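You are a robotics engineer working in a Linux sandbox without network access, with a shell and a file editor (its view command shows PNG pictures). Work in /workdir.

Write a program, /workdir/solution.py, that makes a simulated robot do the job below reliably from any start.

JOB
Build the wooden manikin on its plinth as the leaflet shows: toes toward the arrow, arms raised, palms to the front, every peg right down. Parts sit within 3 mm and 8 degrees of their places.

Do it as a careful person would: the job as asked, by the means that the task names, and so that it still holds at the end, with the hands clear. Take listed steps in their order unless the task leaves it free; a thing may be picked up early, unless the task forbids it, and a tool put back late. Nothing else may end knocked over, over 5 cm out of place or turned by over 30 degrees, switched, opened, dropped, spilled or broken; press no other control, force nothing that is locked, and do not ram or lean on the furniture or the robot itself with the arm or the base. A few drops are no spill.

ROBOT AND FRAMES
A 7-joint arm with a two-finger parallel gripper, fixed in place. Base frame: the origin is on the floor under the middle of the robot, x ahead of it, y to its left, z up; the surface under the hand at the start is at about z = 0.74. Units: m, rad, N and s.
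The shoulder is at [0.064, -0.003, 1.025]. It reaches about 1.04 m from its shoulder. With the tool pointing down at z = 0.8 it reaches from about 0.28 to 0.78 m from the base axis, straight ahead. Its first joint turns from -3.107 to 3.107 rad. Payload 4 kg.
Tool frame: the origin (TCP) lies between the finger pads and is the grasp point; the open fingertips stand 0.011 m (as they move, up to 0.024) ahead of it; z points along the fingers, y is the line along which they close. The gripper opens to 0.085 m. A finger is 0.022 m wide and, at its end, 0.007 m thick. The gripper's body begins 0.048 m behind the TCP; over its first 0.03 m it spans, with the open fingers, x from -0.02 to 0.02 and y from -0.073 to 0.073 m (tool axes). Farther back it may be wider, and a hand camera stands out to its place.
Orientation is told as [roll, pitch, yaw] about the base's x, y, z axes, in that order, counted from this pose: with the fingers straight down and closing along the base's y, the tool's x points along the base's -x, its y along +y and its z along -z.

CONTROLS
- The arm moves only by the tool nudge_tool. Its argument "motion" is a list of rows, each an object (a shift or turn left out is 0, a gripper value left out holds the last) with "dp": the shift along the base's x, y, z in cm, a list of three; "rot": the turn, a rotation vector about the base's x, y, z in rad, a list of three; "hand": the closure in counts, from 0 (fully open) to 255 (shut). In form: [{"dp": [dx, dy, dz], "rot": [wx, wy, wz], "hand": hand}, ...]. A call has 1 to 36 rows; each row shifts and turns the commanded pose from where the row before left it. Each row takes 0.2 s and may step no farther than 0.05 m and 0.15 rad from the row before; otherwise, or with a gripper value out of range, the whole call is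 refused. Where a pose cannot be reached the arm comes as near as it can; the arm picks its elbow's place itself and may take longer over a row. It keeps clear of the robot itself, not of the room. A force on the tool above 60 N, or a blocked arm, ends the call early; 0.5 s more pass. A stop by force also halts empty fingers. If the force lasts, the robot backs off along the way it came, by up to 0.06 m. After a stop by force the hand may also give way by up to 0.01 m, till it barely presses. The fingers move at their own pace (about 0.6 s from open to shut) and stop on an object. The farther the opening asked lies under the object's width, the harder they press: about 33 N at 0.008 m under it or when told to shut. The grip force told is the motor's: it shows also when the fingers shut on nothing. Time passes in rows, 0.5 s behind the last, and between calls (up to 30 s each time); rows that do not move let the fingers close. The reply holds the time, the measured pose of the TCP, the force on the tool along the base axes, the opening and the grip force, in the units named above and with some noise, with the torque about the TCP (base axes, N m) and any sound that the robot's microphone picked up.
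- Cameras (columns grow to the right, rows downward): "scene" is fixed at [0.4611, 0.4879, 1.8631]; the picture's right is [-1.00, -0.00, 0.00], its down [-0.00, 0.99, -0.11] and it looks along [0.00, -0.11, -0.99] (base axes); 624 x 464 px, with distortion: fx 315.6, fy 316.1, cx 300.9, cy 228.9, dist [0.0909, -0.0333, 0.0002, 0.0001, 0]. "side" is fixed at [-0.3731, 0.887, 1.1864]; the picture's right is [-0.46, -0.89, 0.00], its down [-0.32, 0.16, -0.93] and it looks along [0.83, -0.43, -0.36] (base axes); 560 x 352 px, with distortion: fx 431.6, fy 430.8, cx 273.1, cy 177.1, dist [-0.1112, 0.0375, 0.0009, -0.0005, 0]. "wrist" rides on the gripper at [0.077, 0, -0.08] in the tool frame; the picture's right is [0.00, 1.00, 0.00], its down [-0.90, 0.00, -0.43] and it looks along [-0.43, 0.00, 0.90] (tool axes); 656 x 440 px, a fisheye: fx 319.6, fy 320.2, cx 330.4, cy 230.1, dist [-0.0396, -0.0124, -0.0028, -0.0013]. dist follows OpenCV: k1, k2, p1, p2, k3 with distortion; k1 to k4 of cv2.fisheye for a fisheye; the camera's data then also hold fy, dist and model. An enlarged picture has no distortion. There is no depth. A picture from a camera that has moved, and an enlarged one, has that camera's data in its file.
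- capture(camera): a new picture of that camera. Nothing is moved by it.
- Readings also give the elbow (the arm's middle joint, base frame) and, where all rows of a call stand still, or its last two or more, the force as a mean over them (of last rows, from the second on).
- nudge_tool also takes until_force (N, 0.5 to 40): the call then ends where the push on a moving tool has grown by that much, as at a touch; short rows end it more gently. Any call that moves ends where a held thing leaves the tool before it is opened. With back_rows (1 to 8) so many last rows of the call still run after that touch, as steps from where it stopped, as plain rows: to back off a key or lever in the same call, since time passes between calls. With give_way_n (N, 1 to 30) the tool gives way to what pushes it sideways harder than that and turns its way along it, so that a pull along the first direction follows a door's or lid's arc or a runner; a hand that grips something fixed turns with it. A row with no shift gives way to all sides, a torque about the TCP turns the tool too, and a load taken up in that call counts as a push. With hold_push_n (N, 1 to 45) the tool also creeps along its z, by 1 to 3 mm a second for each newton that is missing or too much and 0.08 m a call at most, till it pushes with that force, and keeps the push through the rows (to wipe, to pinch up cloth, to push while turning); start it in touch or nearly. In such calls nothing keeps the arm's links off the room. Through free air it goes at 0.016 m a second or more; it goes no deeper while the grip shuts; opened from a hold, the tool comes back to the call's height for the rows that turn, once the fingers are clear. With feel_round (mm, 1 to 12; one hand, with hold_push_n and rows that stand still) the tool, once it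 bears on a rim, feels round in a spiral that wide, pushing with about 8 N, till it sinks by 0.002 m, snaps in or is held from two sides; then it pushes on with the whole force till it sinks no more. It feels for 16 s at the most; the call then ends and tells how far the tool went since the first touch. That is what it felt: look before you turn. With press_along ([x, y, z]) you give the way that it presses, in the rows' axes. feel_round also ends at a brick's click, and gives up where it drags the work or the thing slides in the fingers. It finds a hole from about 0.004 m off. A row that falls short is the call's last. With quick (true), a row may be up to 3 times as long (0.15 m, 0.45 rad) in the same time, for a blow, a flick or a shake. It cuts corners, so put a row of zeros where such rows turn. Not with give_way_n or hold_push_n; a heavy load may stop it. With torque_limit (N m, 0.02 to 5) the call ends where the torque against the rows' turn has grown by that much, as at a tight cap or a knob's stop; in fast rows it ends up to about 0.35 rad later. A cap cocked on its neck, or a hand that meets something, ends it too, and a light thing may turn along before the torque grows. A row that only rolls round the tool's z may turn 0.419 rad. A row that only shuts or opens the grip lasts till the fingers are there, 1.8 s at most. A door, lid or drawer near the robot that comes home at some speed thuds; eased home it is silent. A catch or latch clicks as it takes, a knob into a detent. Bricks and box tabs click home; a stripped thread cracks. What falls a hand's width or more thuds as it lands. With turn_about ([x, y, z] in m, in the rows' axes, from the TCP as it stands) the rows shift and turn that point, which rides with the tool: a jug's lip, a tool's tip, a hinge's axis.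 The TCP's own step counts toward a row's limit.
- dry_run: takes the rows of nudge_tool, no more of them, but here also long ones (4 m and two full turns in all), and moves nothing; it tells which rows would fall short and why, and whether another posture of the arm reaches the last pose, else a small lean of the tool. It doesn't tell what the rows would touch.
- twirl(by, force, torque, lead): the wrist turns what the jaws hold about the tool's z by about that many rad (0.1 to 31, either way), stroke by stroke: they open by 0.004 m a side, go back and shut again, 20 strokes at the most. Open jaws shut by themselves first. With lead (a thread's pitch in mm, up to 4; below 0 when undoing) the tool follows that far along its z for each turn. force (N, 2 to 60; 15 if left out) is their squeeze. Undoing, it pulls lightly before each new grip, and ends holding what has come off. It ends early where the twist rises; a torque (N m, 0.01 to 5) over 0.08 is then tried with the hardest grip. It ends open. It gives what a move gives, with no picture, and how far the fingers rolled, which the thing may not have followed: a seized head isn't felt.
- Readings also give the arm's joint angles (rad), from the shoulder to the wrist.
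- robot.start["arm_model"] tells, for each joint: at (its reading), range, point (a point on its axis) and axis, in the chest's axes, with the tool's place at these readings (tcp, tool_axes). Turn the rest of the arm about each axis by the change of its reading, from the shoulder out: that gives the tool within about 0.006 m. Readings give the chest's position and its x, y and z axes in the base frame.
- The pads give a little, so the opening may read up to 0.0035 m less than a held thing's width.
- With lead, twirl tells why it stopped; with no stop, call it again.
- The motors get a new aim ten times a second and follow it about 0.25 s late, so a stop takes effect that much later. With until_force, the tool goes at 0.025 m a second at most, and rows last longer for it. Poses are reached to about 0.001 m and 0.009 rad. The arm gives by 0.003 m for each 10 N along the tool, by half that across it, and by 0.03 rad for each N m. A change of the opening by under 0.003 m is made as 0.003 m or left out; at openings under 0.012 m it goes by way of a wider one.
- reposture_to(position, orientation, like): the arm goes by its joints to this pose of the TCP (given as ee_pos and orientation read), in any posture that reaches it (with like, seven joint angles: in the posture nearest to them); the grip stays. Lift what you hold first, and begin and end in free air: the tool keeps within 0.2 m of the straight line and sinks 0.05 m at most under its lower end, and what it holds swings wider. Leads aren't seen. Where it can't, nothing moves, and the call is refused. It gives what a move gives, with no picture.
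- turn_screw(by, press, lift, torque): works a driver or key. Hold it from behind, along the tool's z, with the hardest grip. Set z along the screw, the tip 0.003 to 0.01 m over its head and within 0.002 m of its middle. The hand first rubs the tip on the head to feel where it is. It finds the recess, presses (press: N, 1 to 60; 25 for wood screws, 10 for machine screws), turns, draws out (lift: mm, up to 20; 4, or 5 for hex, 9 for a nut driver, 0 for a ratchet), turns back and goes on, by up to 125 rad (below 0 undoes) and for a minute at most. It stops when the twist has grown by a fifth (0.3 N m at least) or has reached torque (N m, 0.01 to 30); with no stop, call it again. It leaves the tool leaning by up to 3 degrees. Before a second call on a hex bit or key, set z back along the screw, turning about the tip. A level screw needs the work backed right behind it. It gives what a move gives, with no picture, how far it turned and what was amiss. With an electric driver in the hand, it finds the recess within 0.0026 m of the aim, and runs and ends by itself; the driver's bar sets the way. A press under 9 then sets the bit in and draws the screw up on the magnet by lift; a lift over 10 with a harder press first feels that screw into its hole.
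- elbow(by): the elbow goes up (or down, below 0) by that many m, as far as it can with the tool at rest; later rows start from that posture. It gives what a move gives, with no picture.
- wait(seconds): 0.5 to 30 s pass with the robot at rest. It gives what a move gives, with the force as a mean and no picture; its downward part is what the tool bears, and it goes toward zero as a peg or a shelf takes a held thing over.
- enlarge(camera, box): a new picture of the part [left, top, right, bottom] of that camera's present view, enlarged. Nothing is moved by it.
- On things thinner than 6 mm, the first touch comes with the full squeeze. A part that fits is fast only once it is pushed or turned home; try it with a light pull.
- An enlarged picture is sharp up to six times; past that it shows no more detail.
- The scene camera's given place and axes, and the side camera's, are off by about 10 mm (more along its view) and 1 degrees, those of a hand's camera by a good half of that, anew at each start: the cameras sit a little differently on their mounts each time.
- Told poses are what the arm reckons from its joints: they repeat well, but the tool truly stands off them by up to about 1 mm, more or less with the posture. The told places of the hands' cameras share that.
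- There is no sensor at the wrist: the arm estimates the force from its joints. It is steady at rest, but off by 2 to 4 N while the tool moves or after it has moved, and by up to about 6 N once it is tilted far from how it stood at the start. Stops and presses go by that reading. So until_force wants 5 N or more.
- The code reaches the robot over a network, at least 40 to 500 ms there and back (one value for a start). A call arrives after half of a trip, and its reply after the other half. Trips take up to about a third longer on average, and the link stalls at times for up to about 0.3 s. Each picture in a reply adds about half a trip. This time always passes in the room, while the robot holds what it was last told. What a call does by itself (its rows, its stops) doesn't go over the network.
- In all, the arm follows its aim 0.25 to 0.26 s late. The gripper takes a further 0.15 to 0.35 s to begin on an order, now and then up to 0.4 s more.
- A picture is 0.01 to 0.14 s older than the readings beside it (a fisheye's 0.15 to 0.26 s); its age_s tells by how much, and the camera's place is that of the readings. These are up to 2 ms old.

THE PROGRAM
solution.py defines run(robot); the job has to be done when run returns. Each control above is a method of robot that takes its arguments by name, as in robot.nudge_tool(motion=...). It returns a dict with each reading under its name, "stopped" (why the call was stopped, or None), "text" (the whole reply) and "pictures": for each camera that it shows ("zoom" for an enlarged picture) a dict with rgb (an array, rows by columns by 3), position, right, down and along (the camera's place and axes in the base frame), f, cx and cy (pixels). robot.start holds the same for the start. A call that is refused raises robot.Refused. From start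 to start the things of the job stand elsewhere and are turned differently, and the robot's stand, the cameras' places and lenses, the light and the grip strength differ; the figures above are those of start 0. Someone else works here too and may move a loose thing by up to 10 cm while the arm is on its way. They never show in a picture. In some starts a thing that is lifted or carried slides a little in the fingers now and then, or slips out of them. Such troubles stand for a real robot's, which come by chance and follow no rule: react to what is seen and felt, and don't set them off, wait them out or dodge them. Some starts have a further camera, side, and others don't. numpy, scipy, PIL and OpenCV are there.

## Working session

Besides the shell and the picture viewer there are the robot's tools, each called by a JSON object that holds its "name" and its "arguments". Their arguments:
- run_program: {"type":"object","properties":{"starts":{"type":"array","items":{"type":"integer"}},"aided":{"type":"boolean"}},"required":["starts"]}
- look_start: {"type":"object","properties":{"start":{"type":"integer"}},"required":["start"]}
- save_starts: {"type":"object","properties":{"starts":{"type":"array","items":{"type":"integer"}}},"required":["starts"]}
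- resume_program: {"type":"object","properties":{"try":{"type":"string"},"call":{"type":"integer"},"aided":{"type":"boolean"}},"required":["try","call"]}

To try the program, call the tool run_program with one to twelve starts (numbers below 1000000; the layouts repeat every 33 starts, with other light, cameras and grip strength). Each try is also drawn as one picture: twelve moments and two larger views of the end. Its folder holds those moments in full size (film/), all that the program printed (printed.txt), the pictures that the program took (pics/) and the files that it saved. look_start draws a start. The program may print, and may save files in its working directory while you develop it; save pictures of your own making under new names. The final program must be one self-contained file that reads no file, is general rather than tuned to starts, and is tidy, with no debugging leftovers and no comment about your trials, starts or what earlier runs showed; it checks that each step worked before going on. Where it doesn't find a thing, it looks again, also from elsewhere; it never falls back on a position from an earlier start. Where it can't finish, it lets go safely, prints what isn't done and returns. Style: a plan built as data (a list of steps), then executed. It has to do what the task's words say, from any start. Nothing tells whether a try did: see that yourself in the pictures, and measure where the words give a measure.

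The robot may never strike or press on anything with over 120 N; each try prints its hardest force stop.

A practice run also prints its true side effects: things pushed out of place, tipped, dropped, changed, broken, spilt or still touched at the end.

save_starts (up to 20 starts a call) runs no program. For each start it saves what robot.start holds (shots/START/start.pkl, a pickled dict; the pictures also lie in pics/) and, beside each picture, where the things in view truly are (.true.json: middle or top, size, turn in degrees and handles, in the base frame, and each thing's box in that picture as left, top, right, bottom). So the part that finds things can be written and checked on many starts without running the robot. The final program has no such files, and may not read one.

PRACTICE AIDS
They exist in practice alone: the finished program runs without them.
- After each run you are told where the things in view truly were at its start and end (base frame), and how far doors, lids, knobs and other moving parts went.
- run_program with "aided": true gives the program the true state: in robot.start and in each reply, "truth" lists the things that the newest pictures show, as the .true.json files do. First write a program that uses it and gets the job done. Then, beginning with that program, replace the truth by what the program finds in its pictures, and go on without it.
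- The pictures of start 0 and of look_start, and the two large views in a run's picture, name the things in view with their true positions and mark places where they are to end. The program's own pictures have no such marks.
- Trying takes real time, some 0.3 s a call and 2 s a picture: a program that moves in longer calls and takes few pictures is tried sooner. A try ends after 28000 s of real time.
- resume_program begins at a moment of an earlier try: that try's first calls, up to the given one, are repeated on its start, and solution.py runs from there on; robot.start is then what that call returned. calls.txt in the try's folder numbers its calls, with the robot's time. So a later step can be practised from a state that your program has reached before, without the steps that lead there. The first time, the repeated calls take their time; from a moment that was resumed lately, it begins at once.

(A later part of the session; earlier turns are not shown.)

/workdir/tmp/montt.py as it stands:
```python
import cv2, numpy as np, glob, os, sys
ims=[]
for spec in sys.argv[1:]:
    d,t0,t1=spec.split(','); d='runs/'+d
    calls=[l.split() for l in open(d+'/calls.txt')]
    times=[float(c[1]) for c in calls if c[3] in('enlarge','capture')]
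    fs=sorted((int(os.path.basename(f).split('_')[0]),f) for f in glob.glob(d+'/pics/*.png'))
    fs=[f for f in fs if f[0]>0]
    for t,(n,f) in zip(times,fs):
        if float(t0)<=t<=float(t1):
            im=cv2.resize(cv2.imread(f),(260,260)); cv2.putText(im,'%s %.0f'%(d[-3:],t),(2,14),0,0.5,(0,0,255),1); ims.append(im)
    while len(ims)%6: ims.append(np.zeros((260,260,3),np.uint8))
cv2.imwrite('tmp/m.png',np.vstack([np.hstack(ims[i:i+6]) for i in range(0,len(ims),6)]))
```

{"name": "run_program", "arguments": {"starts": [333,336,339,342,345,348,351,354,357,360], "aided": false}}

```text
start 333: the program ran to its end; ended at 1534 s after 905 calls; force stops 0; side effects: none; picture: runs/034_start333/film.png
truly, at the start (base frame, m): weighted plinth middle [0.505, -0.092, 0.75], turned 167.0 degrees; manikin hips middle [0.631, -0.037, 0.77], turned -173.0 degrees; manikin chest middle [0.464, -0.52, 0.775], turned 2.0 degrees; manikin head middle [0.336, -0.199, 0.771], turned 152.0 degrees; manikin foot middle [0.312, 0.285, 0.754], turned -109.0 degrees; manikin shin middle [0.4, 0.18, 0.784], turned -87.0 degrees; manikin thigh middle [0.329, 0.237, 0.752], turned 40.0 degrees; manikin upper arm middle [0.47, -0.289, 0.766], turned 90.0 degrees; manikin forearm middle [0.34, -0.382, 0.769], turned 34.0 degrees; manikin hand middle [0.48, 0.006, 0.764], turned -126.0 degrees; manikin foot middle [0.355, -0.071, 0.754], turned -159.0 degrees; manikin shin middle [0.404, 0.12, 0.784], turned -87.0 degrees; manikin thigh middle [0.511, 0.337, 0.752], turned -56.0 degrees; manikin upper arm middle [0.47, -0.431, 0.766], turned -90.0 degrees; manikin forearm middle [0.719, -0.225, 0.769], turned 108.0 degrees; manikin hand middle [0.6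, -0.518, 0.764], turned 130.0 degrees
truly, at the end (base frame, m): weighted plinth middle [0.505, -0.092, 0.75], turned 167.0 degrees; manikin hips middle [0.503, -0.099, 0.934], turned 167.0 degrees; manikin chest middle [0.503, -0.099, 0.987], turned 167.0 degrees; manikin head middle [0.503, -0.099, 1.041], turned -103.0 degrees; manikin foot middle [0.49, -0.081, 0.767], turned 167.0 degrees; manikin shin middle [0.487, -0.095, 0.812], turned -102.0 degrees; manikin thigh middle [0.52, -0.103, 0.877], turned 167.0 degrees; manikin upper arm middle [0.562, -0.113, 1.02], turned -13.0 degrees; manikin forearm middle [0.417, -0.079, 1.057], turned 167.0 degrees; manikin hand middle [0.416, -0.078, 1.098], turned 167.0 degrees; manikin foot middle [0.523, -0.089, 0.767], turned 167.0 degrees; manikin shin middle [0.52, -0.103, 0.812], turned 77.0 degrees; manikin thigh middle [0.487, -0.095, 0.877], turned 167.0 degrees; manikin upper arm middle [0.444, -0.085, 1.02], turned 167.0 degrees; manikin forearm middle [0.589, -0.119, 1.057], turned -13.0 degrees; manikin hand middle [0.59, -0.119, 1.098], turned 167.0 degrees
The manikin is built.

start 336: the program ran to its end; ended at 5413 s after 2808 calls; force stops 0; side effects: none; picture: runs/034_start336/film.png
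truly, at the start (base frame, m): weighted plinth middle [0.457, 0.452, 0.75], turned -49.0 degrees; manikin hips middle [0.253, 0.674, 0.77], turned -130.0 degrees; manikin chest middle [0.726, 0.39, 0.775], turned -52.0 degrees; manikin head middle [0.491, 0.312, 0.771], turned 12.0 degrees; manikin foot middle [0.397, 0.544, 0.754], turned -26.0 degrees; manikin shin middle [0.11, 0.563, 0.784], turned -44.0 degrees; manikin thigh middle [0.369, 0.408, 0.751], turned -40.0 degrees; manikin upper arm middle [0.497, 0.223, 0.766], turned 134.0 degrees; manikin forearm middle [0.583, 0.469, 0.769], turned 124.0 degrees; manikin hand middle [0.451, 0.059, 0.764], turned 155.0 degrees; manikin foot middle [0.296, 0.596, 0.749], turned -39.0 degrees; manikin shin middle [0.153, 0.522, 0.784], turned -44.0 degrees; manikin thigh middle [0.187, 0.401, 0.752], turned -104.0 degrees; manikin upper arm middle [0.659, 0.041, 0.747], turned 168.0 degrees; manikin forearm middle [0.728, 0.258, 0.769], turned 49.0 degrees; manikin hand middle [0.246, 0.327, 0.764], turned -85.0 degrees
truly, at the end (base frame, m): weighted plinth middle [0.457, 0.452, 0.75], turned -49.0 degrees; manikin hips middle [0.253, 0.674, 0.77], turned -130.0 degrees; manikin chest middle [0.726, 0.39, 0.775], turned -52.0 degrees; manikin head middle [0.491, 0.312, 0.771], turned 12.0 degrees; manikin foot middle [0.44, 0.46, 0.767], turned -49.0 degrees; manikin shin middle [0.11, 0.563, 0.784], turned -44.0 degrees; manikin thigh middle [0.369, 0.408, 0.751], turned -40.0 degrees; manikin upper arm middle [0.497, 0.223, 0.766], turned 134.0 degrees; manikin forearm middle [0.583, 0.469, 0.769], turned 124.0 degrees; manikin hand middle [0.451, 0.059, 0.764], turned 155.0 degrees; manikin foot middle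 [0.462, 0.435, 0.767], turned -49.0 degrees; manikin shin middle [0.153, 0.522, 0.784], turned -44.0 degrees; manikin thigh middle [0.187, 0.401, 0.752], turned -104.0 degrees; manikin upper arm middle [0.659, 0.041, 0.747], turned 168.0 degrees; manikin forearm middle [0.728, 0.258, 0.769], turned 49.0 degrees; manikin hand middle [0.246, 0.327, 0.764], turned -85.0 degrees
Trouble: the right shin cannot be found
Trouble: the right shin cannot be found
Trouble: the right shin cannot be found
Trouble: the right shin cannot be found
Trouble: the right shin cannot be found
Trouble: the right shin cannot be found
Given up: the time is up
Not done: left shin, right thigh, left thigh, hips, chest, head, right upper arm, left upper arm, right forearm, left forearm, right hand, left hand, the last check

start 339: the program ran to its end; ended at 1716 s after 993 calls; force stops 0; side effects: none; picture: runs/034_start339/film.png
truly, at the start (base frame, m): weighted plinth middle [0.453, 0.391, 0.75], turned -45.0 degrees; manikin hips middle [0.406, 0.528, 0.77], turned 37.0 degrees; manikin chest middle [0.721, 0.428, 0.775], turned 53.0 degrees; manikin head middle [0.404, 0.299, 0.771], turned 13.0 degrees; manikin foot middle [0.126, 0.771, 0.754], turned 159.0 degrees; manikin shin middle [0.202, 0.654, 0.784], turned -57.0 degrees; manikin thigh middle [0.243, 0.426, 0.752], turned 71.0 degrees; manikin upper arm middle [0.537, 0.269, 0.766], turned 135.0 degrees; manikin forearm middle [0.309, 0.325, 0.769], turned 129.0 degrees; manikin hand middle [0.567, 0.451, 0.764], turned -51.0 degrees; manikin foot middle [0.149, 0.455, 0.754], turned 91.0 degrees; manikin shin middle [0.235, 0.604, 0.784], turned -57.0 degrees; manikin thigh middle [0.285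, 0.364, 0.752], turned 4.0 degrees; manikin upper arm middle [0.637, 0.17, 0.766], turned -45.0 degrees; manikin forearm middle [0.703, 0.312, 0.769], turned 8.0 degrees; manikin hand middle [0.529, 0.079, 0.764], turned 29.0 degrees
truly, at the end (base frame, m): weighted plinth middle [0.453, 0.391, 0.75], turned -45.0 degrees; manikin hips middle [0.458, 0.396, 0.934], turned -44.0 degrees; manikin chest middle [0.458, 0.396, 0.987], turned -44.0 degrees; manikin head middle [0.458, 0.396, 1.041], turned 46.0 degrees; manikin foot middle [0.46, 0.374, 0.767], turned -45.0 degrees; manikin shin middle [0.446, 0.408, 0.812], turned -135.0 degrees; manikin thigh middle [0.47, 0.384, 0.877], turned 46.0 degrees; manikin upper arm middle [0.414, 0.438, 1.02], turned 136.0 degrees; manikin forearm middle [0.522, 0.335, 1.057], turned -134.0 degrees; manikin hand middle [0.523, 0.334, 1.098], turned 136.0 degrees; manikin foot middle [0.436, 0.398, 0.767], turned -45.0 degrees; manikin shin middle [0.47, 0.384, 0.812], turned -134.0 degrees; manikin thigh middle [0.446, 0.408, 0.877], turned -44.0 degrees; manikin upper arm middle [0.502, 0.354, 1.02], turned -44.0 degrees; manikin forearm middle [0.394, 0.458, 1.057], turned 46.0 degrees; manikin hand middle [0.394, 0.458, 1.098], turned -44.0 degrees
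Trouble: no thigh at the place last seen
The manikin is built.

start 342: the program ran to its end; ended at 1961 s after 1066 calls; force stops 0; side effects: none; picture: runs/034_start342/film.png
truly, at the start (base frame, m): weighted plinth middle [0.252, 0.377, 0.75], turned 81.0 degrees; manikin hips middle [0.362, 0.632, 0.77], turned -13.0 degrees; manikin chest middle [0.615, 0.365, 0.775], turned -123.0 degrees; manikin head middle [0.362, 0.459, 0.771], turned -48.0 degrees; manikin foot middle [0.153, 0.825, 0.754], turned -142.0 degrees; manikin shin middle [0.1, 0.582, 0.784], turned -48.0 degrees; manikin thigh middle [0.001, 0.687, 0.752], turned 87.0 degrees; manikin upper arm middle [0.466, 0.269, 0.766], turned 135.0 degrees; manikin forearm middle [0.493, 0.496, 0.769], turned 80.0 degrees; manikin hand middle [0.682, 0.276, 0.764], turned -31.0 degrees; manikin foot middle [0.179, 0.713, 0.749], turned -93.0 degrees; manikin shin middle [0.14, 0.537, 0.784], turned -48.0 degrees; manikin thigh middle [0.022, 0.558, 0.751], turned 100.0 degrees; manikin upper arm middle [0.566, 0.17, 0.766], turned -45.0 degrees; manikin forearm middle [0.517, 0.446, 0.769], turned 159.0 degrees; manikin hand middle [0.482, 0.129, 0.764], turned -69.0 degrees
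truly, at the end (base frame, m): weighted plinth middle [0.252, 0.377, 0.75], turned 81.0 degrees; manikin hips middle [0.245, 0.378, 0.934], turned -99.0 degrees; manikin chest middle [0.245, 0.378, 0.987], turned -99.0 degrees; manikin head middle [0.245, 0.378, 1.041], turned -99.0 degrees; manikin foot middle [0.262, 0.392, 0.767], turned 81.0 degrees; manikin shin middle [0.242, 0.361, 0.812], turned 81.0 degrees; manikin thigh middle [0.247, 0.395, 0.877], turned -99.0 degrees; manikin upper arm middle [0.235, 0.318, 1.02], turned -99.0 degrees; manikin forearm middle [0.258, 0.465, 1.057], turned 81.0 degrees; manikin hand middle [0.258, 0.467, 1.098], turned -99.0 degrees; manikin foot middle [0.256, 0.359, 0.767], turned 81.0 degrees; manikin shin middle [0.247, 0.395, 0.812], turned 81.0 degrees; manikin thigh middle [0.242, 0.361, 0.877], turned -99.0 degrees; manikin upper arm middle [0.254, 0.438, 1.02], turned 81.0 degrees; manikin forearm middle [0.231, 0.291, 1.057], turned 171.0 degrees; manikin hand middle [0.23, 0.29, 1.098], turned 81.0 degrees
Trouble: no hips at the place last seen
Trouble: the head slipped out of the fingers
The manikin is built.

start 345: the program ran to its end; ended at 1792 s after 992 calls; force stops 0; side effects: none; picture: runs/034_start345/film.png
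truly, at the start (base frame, m): weighted plinth middle [0.445, 0.388, 0.75], turned -35.0 degrees; manikin hips middle [0.318, 0.701, 0.77], turned -38.0 degrees; manikin chest middle [0.812, 0.12, 0.756], turned -147.0 degrees; manikin head middle [0.535, 0.319, 0.771], turned 50.0 degrees; manikin foot middle [0.331, 0.277, 0.754], turned -116.0 degrees; manikin shin middle [0.233, 0.573, 0.784], turned -45.0 degrees; manikin thigh middle [0.38, 0.484, 0.752], turned -50.0 degrees; manikin upper arm middle [0.572, 0.234, 0.766], turned 135.0 degrees; manikin forearm middle [0.434, 0.196, 0.769], turned -79.0 degrees; manikin hand middle [0.643, 0.393, 0.764], turned 11.0 degrees; manikin foot middle [0.516, 0.541, 0.754], turned -152.0 degrees; manikin shin middle [0.276, 0.53, 0.784], turned -45.0 degrees; manikin thigh middle [0.216, 0.74, 0.752], turned 169.0 degrees; manikin upper arm middle [0.672, 0.134, 0.766], turned -45.0 degrees; manikin forearm middle [0.602, 0.06, 0.769], turned -137.0 degrees; manikin hand middle [0.492, 0.485, 0.764], turned 143.0 degrees
truly, at the end (base frame, m): weighted plinth middle [0.445, 0.388, 0.75], turned -35.0 degrees; manikin hips middle [0.45, 0.395, 0.934], turned -36.0 degrees; manikin chest middle [0.45, 0.395, 0.987], turned -36.0 degrees; manikin head middle [0.45, 0.395, 1.041], turned 144.0 degrees; manikin foot middle [0.427, 0.392, 0.767], turned -35.0 degrees; manikin shin middle [0.436, 0.404, 0.812], turned -36.0 degrees; manikin thigh middle [0.436, 0.404, 0.877], turned -126.0 degrees; manikin upper arm middle [0.401, 0.43, 1.02], turned 144.0 degrees; manikin forearm middle [0.378, 0.447, 1.057], turned 54.0 degrees; manikin hand middle [0.377, 0.447, 1.098], turned 144.0 degrees; manikin foot middle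 [0.455, 0.373, 0.767], turned -35.0 degrees; manikin shin middle [0.464, 0.385, 0.812], turned -35.0 degrees; manikin thigh middle [0.464, 0.384, 0.877], turned 54.0 degrees; manikin upper arm middle [0.499, 0.359, 1.02], turned -36.0 degrees; manikin forearm middle [0.522, 0.343, 1.057], turned -36.0 degrees; manikin hand middle [0.523, 0.342, 1.098], turned 144.0 degrees
Trouble: the thigh slipped out of the fingers
The manikin is built.

start 348: the program ran to its end; ended at 1831 s after 943 calls; force stops 0; side effects: none; picture: runs/034_start348/film.png
truly, at the start (base frame, m): weighted plinth middle [0.597, 0.012, 0.75], turned -91.0 degrees; manikin hips middle [0.721, 0.495, 0.77], turned -162.0 degrees; manikin chest middle [0.446, 0.128, 0.775], turned -155.0 degrees; manikin head middle [0.69, -0.301, 0.771], turned -109.0 degrees; manikin foot middle [0.761, 0.05, 0.754], turned 53.0 degrees; manikin shin middle [0.6, 0.335, 0.784], turned -87.0 degrees; manikin thigh middle [0.782, 0.286, 0.752], turned -174.0 degrees; manikin upper arm middle [0.57, -0.14, 0.766], turned 90.0 degrees; manikin forearm middle [0.432, -0.335, 0.769], turned 172.0 degrees; manikin hand middle [0.389, -0.053, 0.764], turned 119.0 degrees; manikin foot middle [0.402, 0.355, 0.754], turned -97.0 degrees; manikin shin middle [0.603, 0.275, 0.784], turned -87.0 degrees; manikin thigh middle [0.539, 0.485, 0.752], turned -119.0 degrees; manikin upper arm middle [0.531, -0.373, 0.747], turned 141.0 degrees; manikin forearm middle [0.437, -0.301, 0.769], turned -55.0 degrees; manikin hand middle [0.502, -0.045, 0.764], turned -3.0 degrees
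truly, at the end (base frame, m): weighted plinth middle [0.597, 0.013, 0.75], turned -91.0 degrees; manikin hips middle [0.604, 0.012, 0.934], turned 88.0 degrees; manikin chest middle [0.604, 0.012, 0.987], turned -92.0 degrees; manikin head middle [0.604, 0.012, 1.041], turned -92.0 degrees; manikin foot middle [0.589, -0.004, 0.767], turned -91.0 degrees; manikin shin middle [0.605, 0.029, 0.812], turned -92.0 degrees; manikin thigh middle [0.604, -0.005, 0.877], turned -92.0 degrees; manikin upper arm middle [0.606, 0.073, 1.02], turned 88.0 degrees; manikin forearm middle [0.601, -0.076, 1.057], turned 178.0 degrees; manikin hand middle [0.607, 0.102, 1.098], turned 88.0 degrees; manikin foot middle [0.59, 0.03, 0.767], turned -91.0 degrees; manikin shin middle [0.604, -0.005, 0.812], turned 178.0 degrees; manikin thigh middle [0.605, 0.029, 0.877], turned 178.0 degrees; manikin upper arm middle [0.602, -0.048, 1.02], turned -92.0 degrees; manikin forearm middle [0.607, 0.101, 1.057], turned -2.0 degrees; manikin hand middle [0.601, -0.077, 1.098], turned -92.0 degrees
The manikin is built.

start 351: the program ran to its end; ended at 1724 s after 1079 calls; force stops 0; side effects: none; picture: runs/034_start351/film.png
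truly, at the start (base frame, m): weighted plinth middle [0.524, 0.38, 0.75], turned -64.0 degrees; manikin hips middle [0.24, 0.374, 0.77], turned 133.0 degrees; manikin chest middle [0.693, -0.018, 0.775], turned 32.0 degrees; manikin head middle [0.877, 0.223, 0.771], turned 13.0 degrees; manikin foot middle [0.478, 0.559, 0.749], turned -61.0 degrees; manikin shin middle [0.279, 0.585, 0.784], turned -30.0 degrees; manikin thigh middle [0.232, 0.736, 0.756], turned -110.0 degrees; manikin upper arm middle [0.645, 0.272, 0.766], turned 136.0 degrees; manikin forearm middle [0.451, 0.195, 0.769], turned 102.0 degrees; manikin hand middle [0.355, 0.192, 0.764], turned 156.0 degrees; manikin foot middle [0.291, 0.282, 0.754], turned -98.0 degrees; manikin shin middle [0.33, 0.555, 0.784], turned -30.0 degrees; manikin thigh middle [0.476, 0.227, 0.752], turned 112.0 degrees; manikin upper arm middle [0.746, 0.174, 0.766], turned -44.0 degrees; manikin forearm middle [0.685, 0.078, 0.769], turned 99.0 degrees; manikin hand middle [0.606, 0.016, 0.764], turned -155.0 degrees
truly, at the end (base frame, m): weighted plinth middle [0.524, 0.38, 0.75], turned -64.0 degrees; manikin hips middle [0.531, 0.383, 0.934], turned 116.0 degrees; manikin chest middle [0.531, 0.383, 0.987], turned 116.0 degrees; manikin head middle [0.531, 0.383, 1.041], turned 26.0 degrees; manikin foot middle [0.525, 0.362, 0.767], turned -64.0 degrees; manikin shin middle [0.538, 0.368, 0.812], turned -64.0 degrees; manikin thigh middle [0.538, 0.368, 0.877], turned -155.0 degrees; manikin upper arm middle [0.557, 0.329, 1.02], turned -64.0 degrees; manikin forearm middle [0.493, 0.463, 1.057], turned -154.0 degrees; manikin hand middle [0.492, 0.464, 1.098], turned 116.0 degrees; manikin foot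 middle [0.51, 0.392, 0.767], turned -64.0 degrees; manikin shin middle [0.523, 0.399, 0.812], turned -64.0 degrees; manikin thigh middle [0.523, 0.399, 0.877], turned -155.0 degrees; manikin upper arm middle [0.505, 0.438, 1.02], turned 116.0 degrees; manikin forearm middle [0.569, 0.304, 1.057], turned -64.0 degrees; manikin hand middle [0.57, 0.303, 1.098], turned 116.0 degrees
Trouble: no hips at the place last seen
The manikin is built.

start 354: the program ran to its end; ended at 2089 s after 1244 calls; force stops 0; side effects: none; picture: runs/034_start354/film.png
truly, at the start (base frame, m): weighted plinth middle [0.342, 0.378, 0.75], turned -45.0 degrees; manikin hips middle [0.267, 0.689, 0.77], turned -127.0 degrees; manikin chest middle [0.738, 0.247, 0.775], turned -130.0 degrees; manikin head middle [0.409, 0.444, 0.771], turned 9.0 degrees; manikin foot middle [0.368, 0.523, 0.754], turned 21.0 degrees; manikin shin middle [0.138, 0.582, 0.784], turned -44.0 degrees; manikin thigh middle [0.235, 0.332, 0.752], turned 24.0 degrees; manikin upper arm middle [0.513, 0.366, 0.766], turned 142.0 degrees; manikin forearm middle [0.588, 0.161, 0.769], turned -43.0 degrees; manikin hand middle [0.544, 0.192, 0.746], turned 104.0 degrees; manikin foot middle [0.124, 0.404, 0.754], turned -155.0 degrees; manikin shin middle [0.182, 0.541, 0.784], turned -44.0 degrees; manikin thigh middle [0.342, 0.631, 0.752], turned -57.0 degrees; manikin upper arm middle [0.624, 0.279, 0.766], turned -38.0 degrees; manikin forearm middle [0.4, 0.263, 0.769], turned -163.0 degrees; manikin hand middle [0.278, 0.265, 0.764], turned -41.0 degrees
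truly, at the end (base frame, m): weighted plinth middle [0.342, 0.378, 0.75], turned -45.0 degrees; manikin hips middle [0.348, 0.383, 0.934], turned -45.0 degrees; manikin chest middle [0.348, 0.383, 0.987], turned -45.0 degrees; manikin head middle [0.348, 0.383, 1.041], turned 135.0 degrees; manikin foot middle [0.326, 0.385, 0.767], turned -45.0 degrees; manikin shin middle [0.336, 0.395, 0.812], turned -45.0 degrees; manikin thigh middle [0.336, 0.395, 0.877], turned -135.0 degrees; manikin upper arm middle [0.305, 0.426, 1.02], turned 135.0 degrees; manikin forearm middle [0.41, 0.321, 1.057], turned -135.0 degrees; manikin hand middle [0.285, 0.446, 1.098], turned 135.0 degrees; manikin foot middle [0.35, 0.361, 0.767], turned -45.0 degrees; manikin shin middle [0.36, 0.371, 0.812], turned -45.0 degrees; manikin thigh middle [0.36, 0.371, 0.877], turned -135.0 degrees; manikin upper arm middle [0.391, 0.34, 1.02], turned -45.0 degrees; manikin forearm middle [0.285, 0.446, 1.057], turned 135.0 degrees; manikin hand middle [0.411, 0.32, 1.098], turned -45.0 degrees
Trouble: the foot slipped out of the fingers
Trouble: the right foot did not end up in place
Trouble: the foot slipped out of the fingers
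Trouble: the foot slipped out of the fingers
Trouble: the right upper arm cannot be set in with this grip
The manikin is built.

start 357: the program ran to its end; ended at 2052 s after 1311 calls; force stops 0; side effects: none; picture: runs/034_start357/film.png
truly, at the start (base frame, m): weighted plinth middle [0.406, 0.06, 0.75], turned -2.0 degrees; manikin hips middle [0.362, 0.257, 0.77], turned -27.0 degrees; manikin chest middle [0.335, -0.321, 0.775], turned 23.0 degrees; manikin head middle [0.448, -0.153, 0.771], turned -95.0 degrees; manikin foot middle [0.476, 0.449, 0.754], turned 49.0 degrees; manikin shin middle [0.483, 0.314, 0.784], turned -95.0 degrees; manikin thigh middle [0.646, 0.077, 0.752], turned -53.0 degrees; manikin upper arm middle [0.472, -0.091, 0.758], turned -116.0 degrees; manikin forearm middle [0.71, 0.046, 0.769], turned -146.0 degrees; manikin hand middle [0.602, -0.062, 0.764], turned 85.0 degrees; manikin foot middle [0.338, 0.175, 0.754], turned -122.0 degrees; manikin shin middle [0.477, 0.255, 0.784], turned -95.0 degrees; manikin thigh middle [0.554, 0.069, 0.752], turned -148.0 degrees; manikin upper arm middle [0.491, -0.292, 0.766], turned -90.0 degrees; manikin forearm middle [0.311, -0.193, 0.769], turned 8.0 degrees; manikin hand middle [0.689, -0.003, 0.764], turned 99.0 degrees
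truly, at the end (base frame, m): weighted plinth middle [0.406, 0.06, 0.75], turned -2.0 degrees; manikin hips middle [0.362, 0.257, 0.77], turned -27.0 degrees; manikin chest middle [0.335, -0.321, 0.775], turned 23.0 degrees; manikin head middle [0.448, -0.153, 0.771], turned -95.0 degrees; manikin foot middle [0.388, 0.053, 0.767], turned -2.0 degrees; manikin shin middle [0.399, 0.147, 0.809], turned -94.0 degrees; manikin thigh middle [0.646, 0.077, 0.752], turned -53.0 degrees; manikin upper arm middle [0.472, -0.091, 0.758], turned -116.0 degrees; manikin forearm middle [0.71, 0.046, 0.769], turned -146.0 degrees; manikin hand middle [0.602, -0.062, 0.764], turned 85.0 degrees; manikin foot middle [0.422, 0.052, 0.767], turned -2.0 degrees; manikin shin middle [0.346, 0.419, 0.778], turned -89.0 degrees; manikin thigh middle [0.554, 0.069, 0.752], turned -148.0 degrees; manikin upper arm middle [0.491, -0.292, 0.766], turned -90.0 degrees; manikin forearm middle [0.311, -0.193, 0.769], turned 8.0 degrees; manikin hand middle [0.689, -0.003, 0.764], turned 99.0 degrees
Trouble: the place of the right shin is not seen where it was
Trouble: the plinth is not in sight
Trouble: the plinth is not in sight
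Trouble: the plinth is not in sight
Trouble: the plinth is not in sight
Trouble: the plinth is not in sight
Trouble: the plinth is not in sight
Trouble: the plinth is not in sight
Trouble: the plinth is not in sight
Trouble: the plinth is not in sight
Trouble: the plinth is not in sight
Trouble: the plinth is not in sight
Trouble: the plinth is not in sight
Trouble: the plinth is not in sight
Trouble: the plinth is not in sight
Trouble: the plinth is not in sight
Trouble: the plinth is not in sight
Trouble: the plinth is not in sight
Trouble: the plinth is not in sight
Trouble: the plinth is not in sight
Trouble: the plinth is not in sight
Trouble: the plinth is not in sight
Trouble: the plinth is not in sight
Trouble: the plinth is not in sight
Given up: there were too many tries in vain
Not done: right shin, left shin, right thigh, left thigh, hips, chest, head, right upper arm, left upper arm, right forearm, left forearm, right hand, left hand, the last check

start 360: the program ran to its end; ended at 5421 s after 2733 calls; force stops 0; side effects: mk forearm0 on the floor; picture: runs/034_start360/film.png
truly, at the start (base frame, m): weighted plinth middle [0.725, -0.016, 0.75], turned 4.0 degrees; manikin hips middle [0.715, -0.412, 0.77], turned 158.0 degrees; manikin chest middle [0.605, 0.195, 0.781], turned 90.0 degrees; manikin head middle [0.489, 0.421, 0.771], turned 99.0 degrees; manikin foot middle [0.702, -0.101, 0.749], turned -45.0 degrees; manikin shin middle [0.68, -0.29, 0.784], turned 90.0 degrees; manikin thigh middle [0.502, -0.069, 0.752], turned 80.0 degrees; manikin upper arm middle [0.68, 0.189, 0.766], turned -90.0 degrees; manikin forearm middle [0.48, 0.197, 0.769], turned 29.0 degrees; manikin hand middle [0.53, 0.097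, 0.764], turned -50.0 degrees; manikin foot middle [0.58, -0.071, 0.754], turned -135.0 degrees; manikin shin middle [0.68, -0.23, 0.784], turned 90.0 degrees; manikin thigh middle [0.528, -0.366, 0.752], turned 155.0 degrees; manikin upper arm middle [0.68, 0.331, 0.766], turned 90.0 degrees; manikin forearm middle [0.752, 0.233, 0.748], turned 93.0 degrees; manikin hand middle [0.858, 0.175, 0.746], turned 156.0 degrees
truly, at the end (base frame, m): weighted plinth middle [0.725, -0.016, 0.75], turned 4.0 degrees; manikin hips middle [0.725, -0.008, 0.934], turned -176.0 degrees; manikin chest middle [0.725, -0.008, 0.987], turned 4.0 degrees; manikin head middle [0.725, -0.008, 1.041], turned -176.0 degrees; manikin foot middle [0.709, -0.024, 0.767], turned 4.0 degrees; manikin shin middle [0.742, -0.007, 0.812], turned 94.0 degrees; manikin thigh middle [0.708, -0.01, 0.877], turned 4.0 degrees; manikin upper arm middle [0.664, -0.012, 1.02], turned -176.0 degrees; manikin forearm middle [0.586, 0.835, 0.008], turned 104.0 degrees; manikin hand middle [0.539, 0.107, 0.746], turned -51.0 degrees; manikin foot middle [0.743, -0.022, 0.767], turned 4.0 degrees; manikin shin middle [0.708, -0.01, 0.812], turned -175.0 degrees; manikin thigh middle [0.742, -0.007, 0.877], turned -176.0 degrees; manikin upper arm middle [0.785, -0.004, 1.021], turned 4.0 degrees; manikin forearm middle [0.637, -0.014, 1.057], turned 94.0 degrees; manikin hand middle [0.858, 0.175, 0.746], turned 156.0 degrees
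Trouble: the fingers did not close on the foot
Trouble: the forearm slipped out of the fingers
Trouble: the left forearm cannot be found
Trouble: the left forearm cannot be found
Trouble: the left forearm cannot be found
Given up: the time is up
Not done: left forearm, right hand, left hand, the last check
```

```bash
cd /workdir; for s in 336 357 360; do echo == $s; ls runs/034_start$s/pics | wc -l; head -c 600 runs/034_start$s/printed.txt; done; ls dev/src; grep -n "not seen where it was\|not in sight\|cannot be found" dev/src/*.py
```

```text
== 336
1650
Trouble: the right shin cannot be found
Trouble: the right shin cannot be found
Trouble: the right shin cannot be found
Trouble: the right shin cannot be found
Trouble: the right shin cannot be found
Trouble: the right shin cannot be found
Given up: the time is up
Not done: left shin, right thigh, left thigh, hips, chest, head, right upper arm, left upper arm, right forearm, left forearm, right hand, left hand, the last check
== 357
712
Trouble: the place of the right shin is not seen where it was
Trouble: the plinth is not in sight
Trouble: the plinth is not in sight
Trouble: the plinth is not in sight
Trouble: the plinth is not in sight
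Trouble: the plinth is not in sight
Trouble: the plinth is not in sight
Trouble: the plinth is not in sight
Trouble: the plinth is not in sight
Trouble: the plinth is not in sight
Trouble: the plinth is not in sight
Trouble: the plinth is not in sight
Trouble: the plinth is not in sight
Trouble: the plinth is not in sight
Trouble: the plinth is not in sight
Trouble: the plinth is not in sigh== 360
1552
Trouble: the fingers did not close on the foot
Trouble: the forearm slipped out of the fingers
Trouble: the left forearm cannot be found
Trouble: the left forearm cannot be found
Trouble: the left forearm cannot be found
Given up: the time is up
Not done: left forearm, right hand, left hand, the last check
00_head.py
10_models.py
20_vision.py
30_arm.py
35_finding.py
40_plan.py
50_job.py
dev/src/35_finding.py:22:        raise Trouble('the table is not in sight')
dev/src/35_finding.py:109:            raise Trouble('the plinth is not in sight')
dev/src/50_job.py:346:            raise Trouble(f'the place of the {step.name} is not seen where it was')
dev/src/50_job.py:452:        raise Trouble(f'the {steps[0].name} cannot be found')
```

View /workdir/runs/034_start336/film.png

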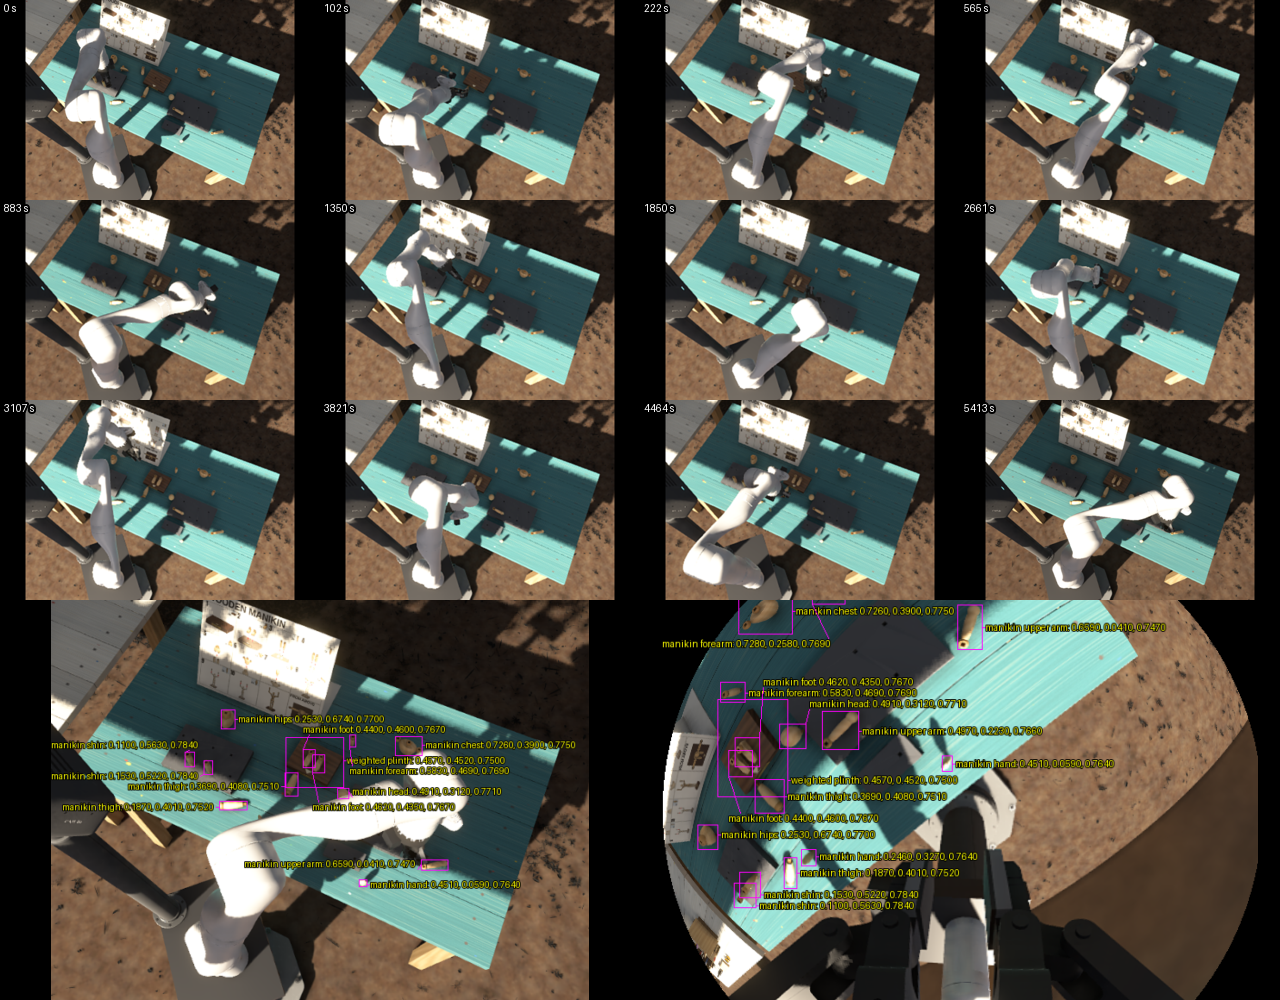

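View /workdir/runs/034_start357/film.png

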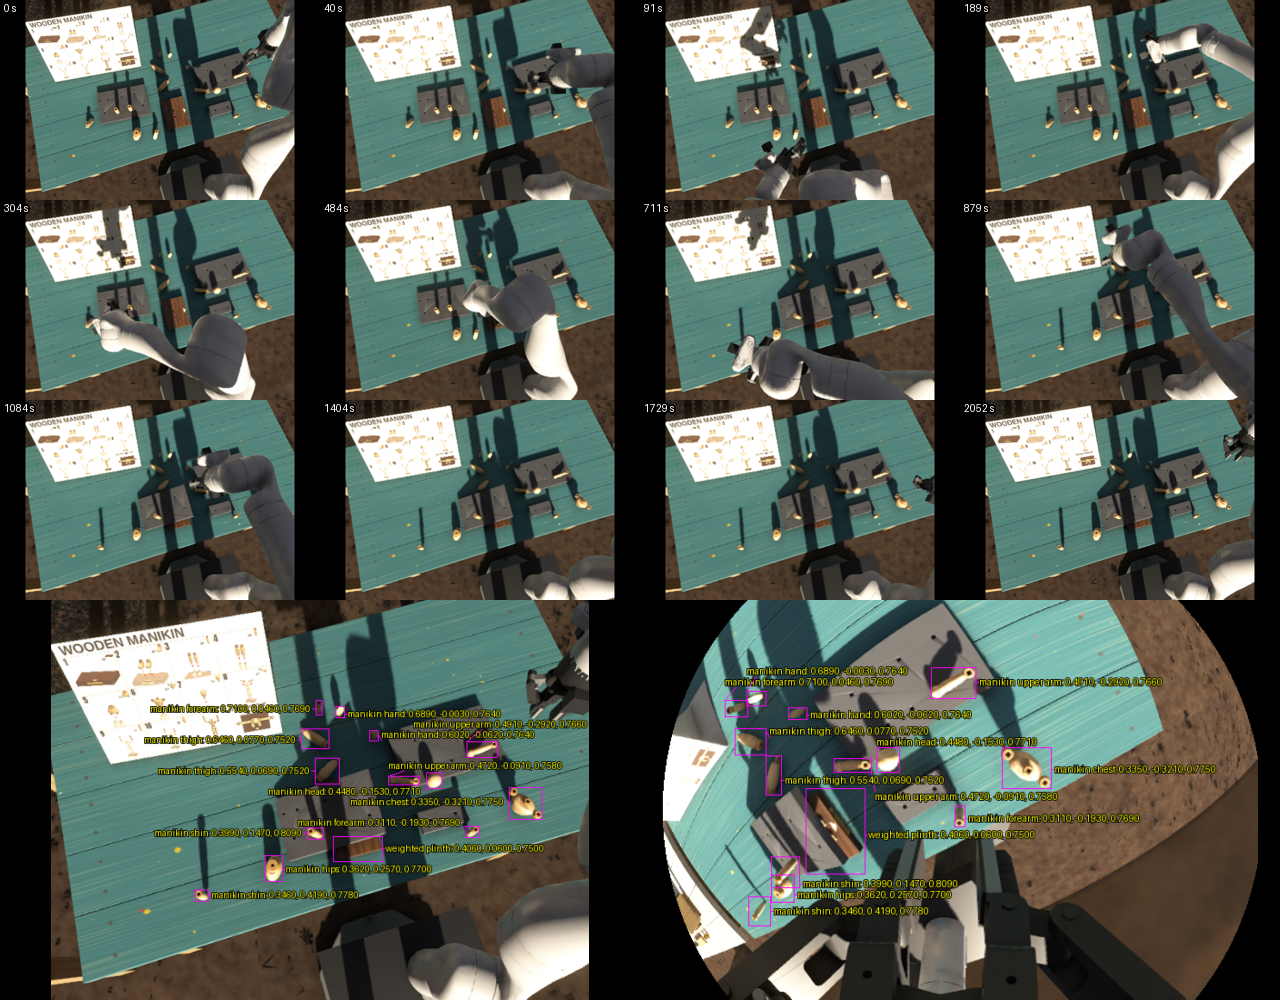

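View /workdir/runs/034_start360/film.png

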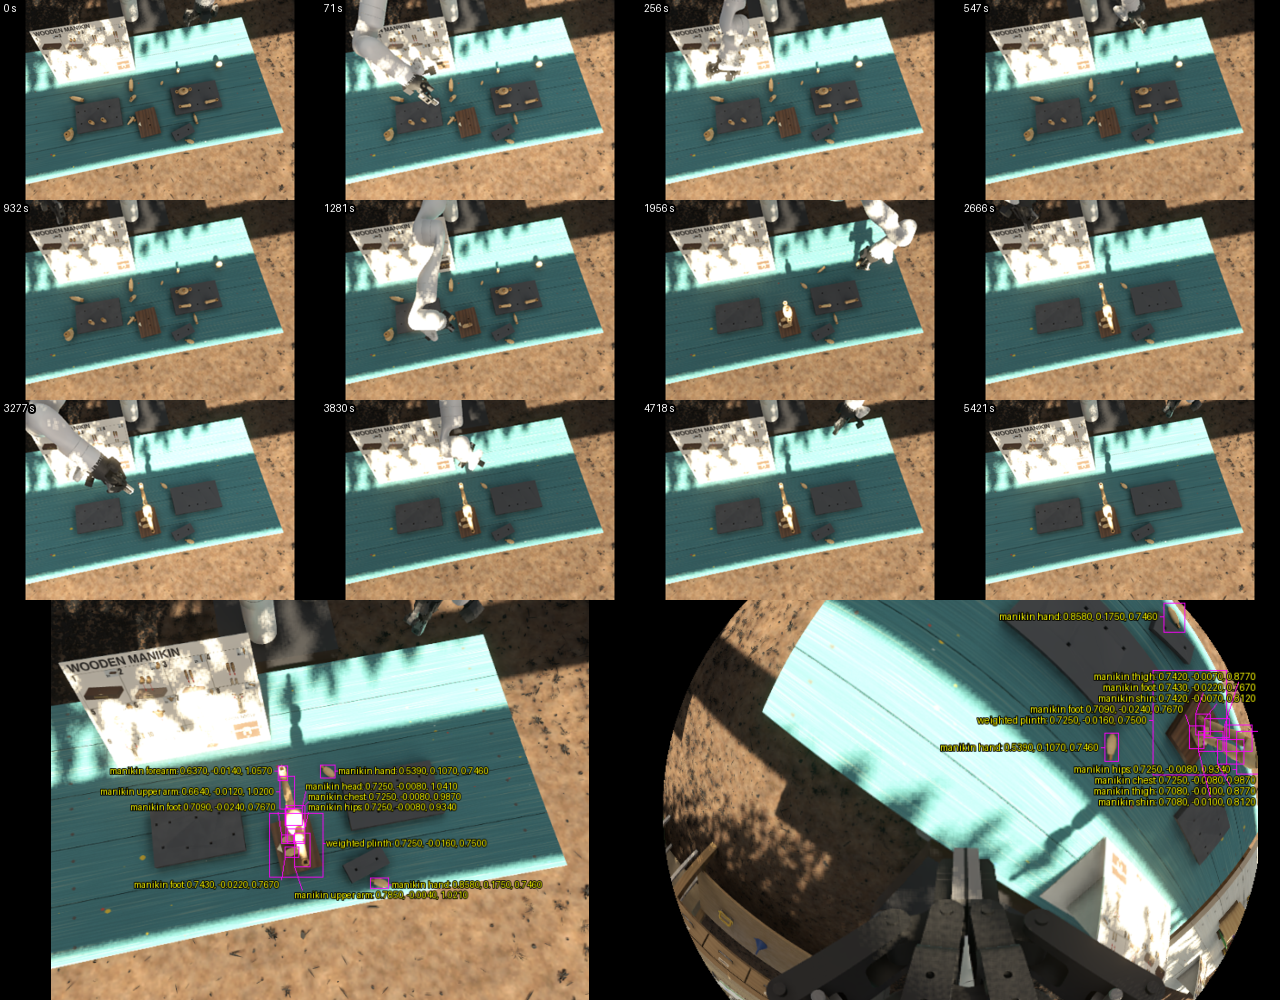

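```bash
cd /workdir; python3 tmp/montt.py runs/034_start357,560,700; cp tmp/m.png tmp/m357.png; awk '{print substr($0,1,170)}' runs/034_start357/calls.txt | sed -n '300,400p' | head -110; sed -n 300,350p dev/src/50_job.py
```

```text
300 564.1 s wait
301 564.3 s enlarge
302 568.7 s wait
303 568.9 s enlarge
304 573.1 s nudge_tool
305 574.3 s wait
306 574.4 s enlarge
307 576.8 s nudge_tool
308 579.5 s nudge_tool
309 583.6 s nudge_tool
310 584.8 s wait
311 584.9 s enlarge
312 589.5 s nudge_tool
313 590.6 s wait
314 590.8 s enlarge
315 594.9 s nudge_tool
316 603.0 s nudge_tool
317 606.8 s reposture_to
318 607.9 s wait
319 608.0 s enlarge
320 609.1 s nudge_tool
321 610.1 s nudge_tool
322 611.0 s nudge_tool
323 613.6 s nudge_tool
324 615.1 s nudge_tool
325 617.4 s nudge_tool
326 619.9 s nudge_tool
327 621.0 s wait
328 621.2 s enlarge
329 621.5 s enlarge
330 623.3 s nudge_tool
331 624.5 s wait
332 624.8 s enlarge
333 625.0 s enlarge
334 631.8 s nudge_tool
335 632.9 s wait
336 633.1 s enlarge
337 638.0 s nudge_tool
338 639.2 s wait
339 639.3 s enlarge
340 641.6 s nudge_tool
341 643.9 s nudge_tool
342 644.7 s nudge_tool
343 645.6 s nudge_tool
344 646.4 s nudge_tool
345 648.8 s nudge_tool
346 650.6 s nudge_tool
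347 653.4 s nudge_tool
348 656.7 s nudge_tool
349 657.8 s wait
350 658.0 s enlarge
351 661.4 s nudge_tool
352 662.5 s wait
353 662.7 s enlarge
354 665.6 s nudge_tool
355 666.8 s wait
356 667.0 s enlarge
357 670.5 s nudge_tool
358 672.0 s reposture_to
359 673.2 s wait
360 673.3 s enlarge
361 677.0 s nudge_tool
362 678.5 s reposture_to
363 679.6 s wait
364 679.8 s enlarge
365 684.4 s nudge_tool
366 686.4 s reposture_to
367 687.5 s wait
368 687.6 s capture
369 690.4 s nudge_tool
370 691.6 s wait
371 691.7 s capture
372 694.5 s nudge_tool
373 696.4 s reposture_to
374 697.6 s wait
375 697.7 s capture
376 700.5 s nudge_tool
377 701.9 s reposture_to
378 703.0 s wait
379 703.1 s capture
380 706.0 s nudge_tool
381 707.2 s reposture_to
382 708.4 s wait
383 708.5 s capture
384 711.0 s nudge_tool
385 712.1 s wait
386 712.3 s capture
387 714.7 s nudge_tool
388 716.5 s reposture_to
389 717.6 s wait
390 717.8 s capture
391 720.2 s nudge_tool
392 721.9 s reposture_to
393 723.0 s wait
394 723.2 s capture
395 725.6 s nudge_tool
396 727.3 s reposture_to
397 728.5 s wait
398 728.6 s capture
399 731.3 s nudge_tool
400 734.0 s nudge_tool
        """The best pose of the tool that has the held part in its place."""
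        held = self.arm.held
        sites = Planner(self.room).goal_sites(step.kind, self.goal(step))
        costs = [site.cost_as_held(held, self.arm.opening) + np.linalg.norm(difference(site.pose, self.aim)[0]) * 2
                 for site in sites]
        if min(costs) == np.inf:
            raise Trouble(f'the {step.name} cannot be set in with this grip')
        self.aim = sites[np.argmin(costs)].pose
        return self.aim @ inverse(held.pose)

    def spying_poses(self, step):
        """Two poses above the goal from which the camera sees past the held part to the sockets."""
        arm, shape, cloud = self.arm, self.arm.shape(), self.room.cloud(self.mouths(step).mean(0))
        tool, eye = self.tool_for(step), self.eyes.mount[:3, 3]
        rim = np.vstack([mouth + turned([(-4 * MM, 9 * MM)])[::2] for mouth in self.mouths(step)])
        solids = gripper(arm.opening)[1][:7] + [planes @ inverse(arm.held.pose) for planes in arm.held.kind.faces]
        shifts, merits = [], []
        for shift in itertools.product(*[np.arange(-2, 3) * 0.015] * 2, (0.028, 0.045)):
            T = shifted(tool, shift)
            if arm.linkage.solve(T)[1][0] > 0 and self.room.gap(T, shape, cloud) > 4 * MM:
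                hidden = np.any([crosses(planes, eye, apply(inverse(T), rim)) for planes in solids], 0)
                shifts.append(shift)
                merits.append(-hidden.mean() - 3 * np.linalg.norm(shift))
        if not shifts:
            raise Trouble(f'there is no room above the place of the {step.name}')
        shifts, sight = np.array(shifts), unit(rim.mean(0) - apply(tool, eye))
        last = shifts[np.argmax(merits)]
        first = shifts[np.argmax(merits + 8 * np.minimum(np.linalg.norm(np.cross(shifts - last, sight), axis=1), 0.05))]
        return shifted(tool, first), shifted(tool, last)

    def take_aim(self, step):
        """Measures the held part and its sockets from right above them, and brings its peg close to them."""
        sockets, held = [], []
        for tool in self.spying_poses(step):
            self.arm.travel(tool)
            if step.kind is FOOT:
                sockets.append(self.eyes.close_up(self.room.plinth.middle, 0.19))
            else:
                sockets.append(self.eyes.close_up(self.mouths(step).mean(0) - Z * 0.012, 0.1))
            held.append(self.hand.picture(True))
        keep('aim', (step.name, self.parents(step), sockets, held, self.arm.load, self.room.things()))  # dev
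        if not self.hand.measure(held) and not self.hand.measure(held[1:]):
            raise Trouble(f'the {step.name} cannot be seen well in the fingers')
        for view in sockets:
            view.hiding = [Part(step.kind, view.tool @ self.arm.held.pose)]
        if not self.measure_parents(step, sockets):
            raise Trouble(f'the place of the {step.name} is not seen where it was')
        self.arm.travel(raised(self.tool_for(step), 0.024))
        self.arm.straight(raised(self.tool_for(step), CLEAR), 0.005, until_force=6)

    def line_up(self, step, height, offset):Traceback (most recent call last):
  File "/workdir/tmp/montt.py", line 5, in <module>
    calls=[l.split() for l in open(d+'/calls.txt')]
                              ~~~~^^^^^^^^^^^^^^^^
FileNotFoundError: [Errno 2] No such file or directory: 'runs/runs/034_start357/calls.txt'
```

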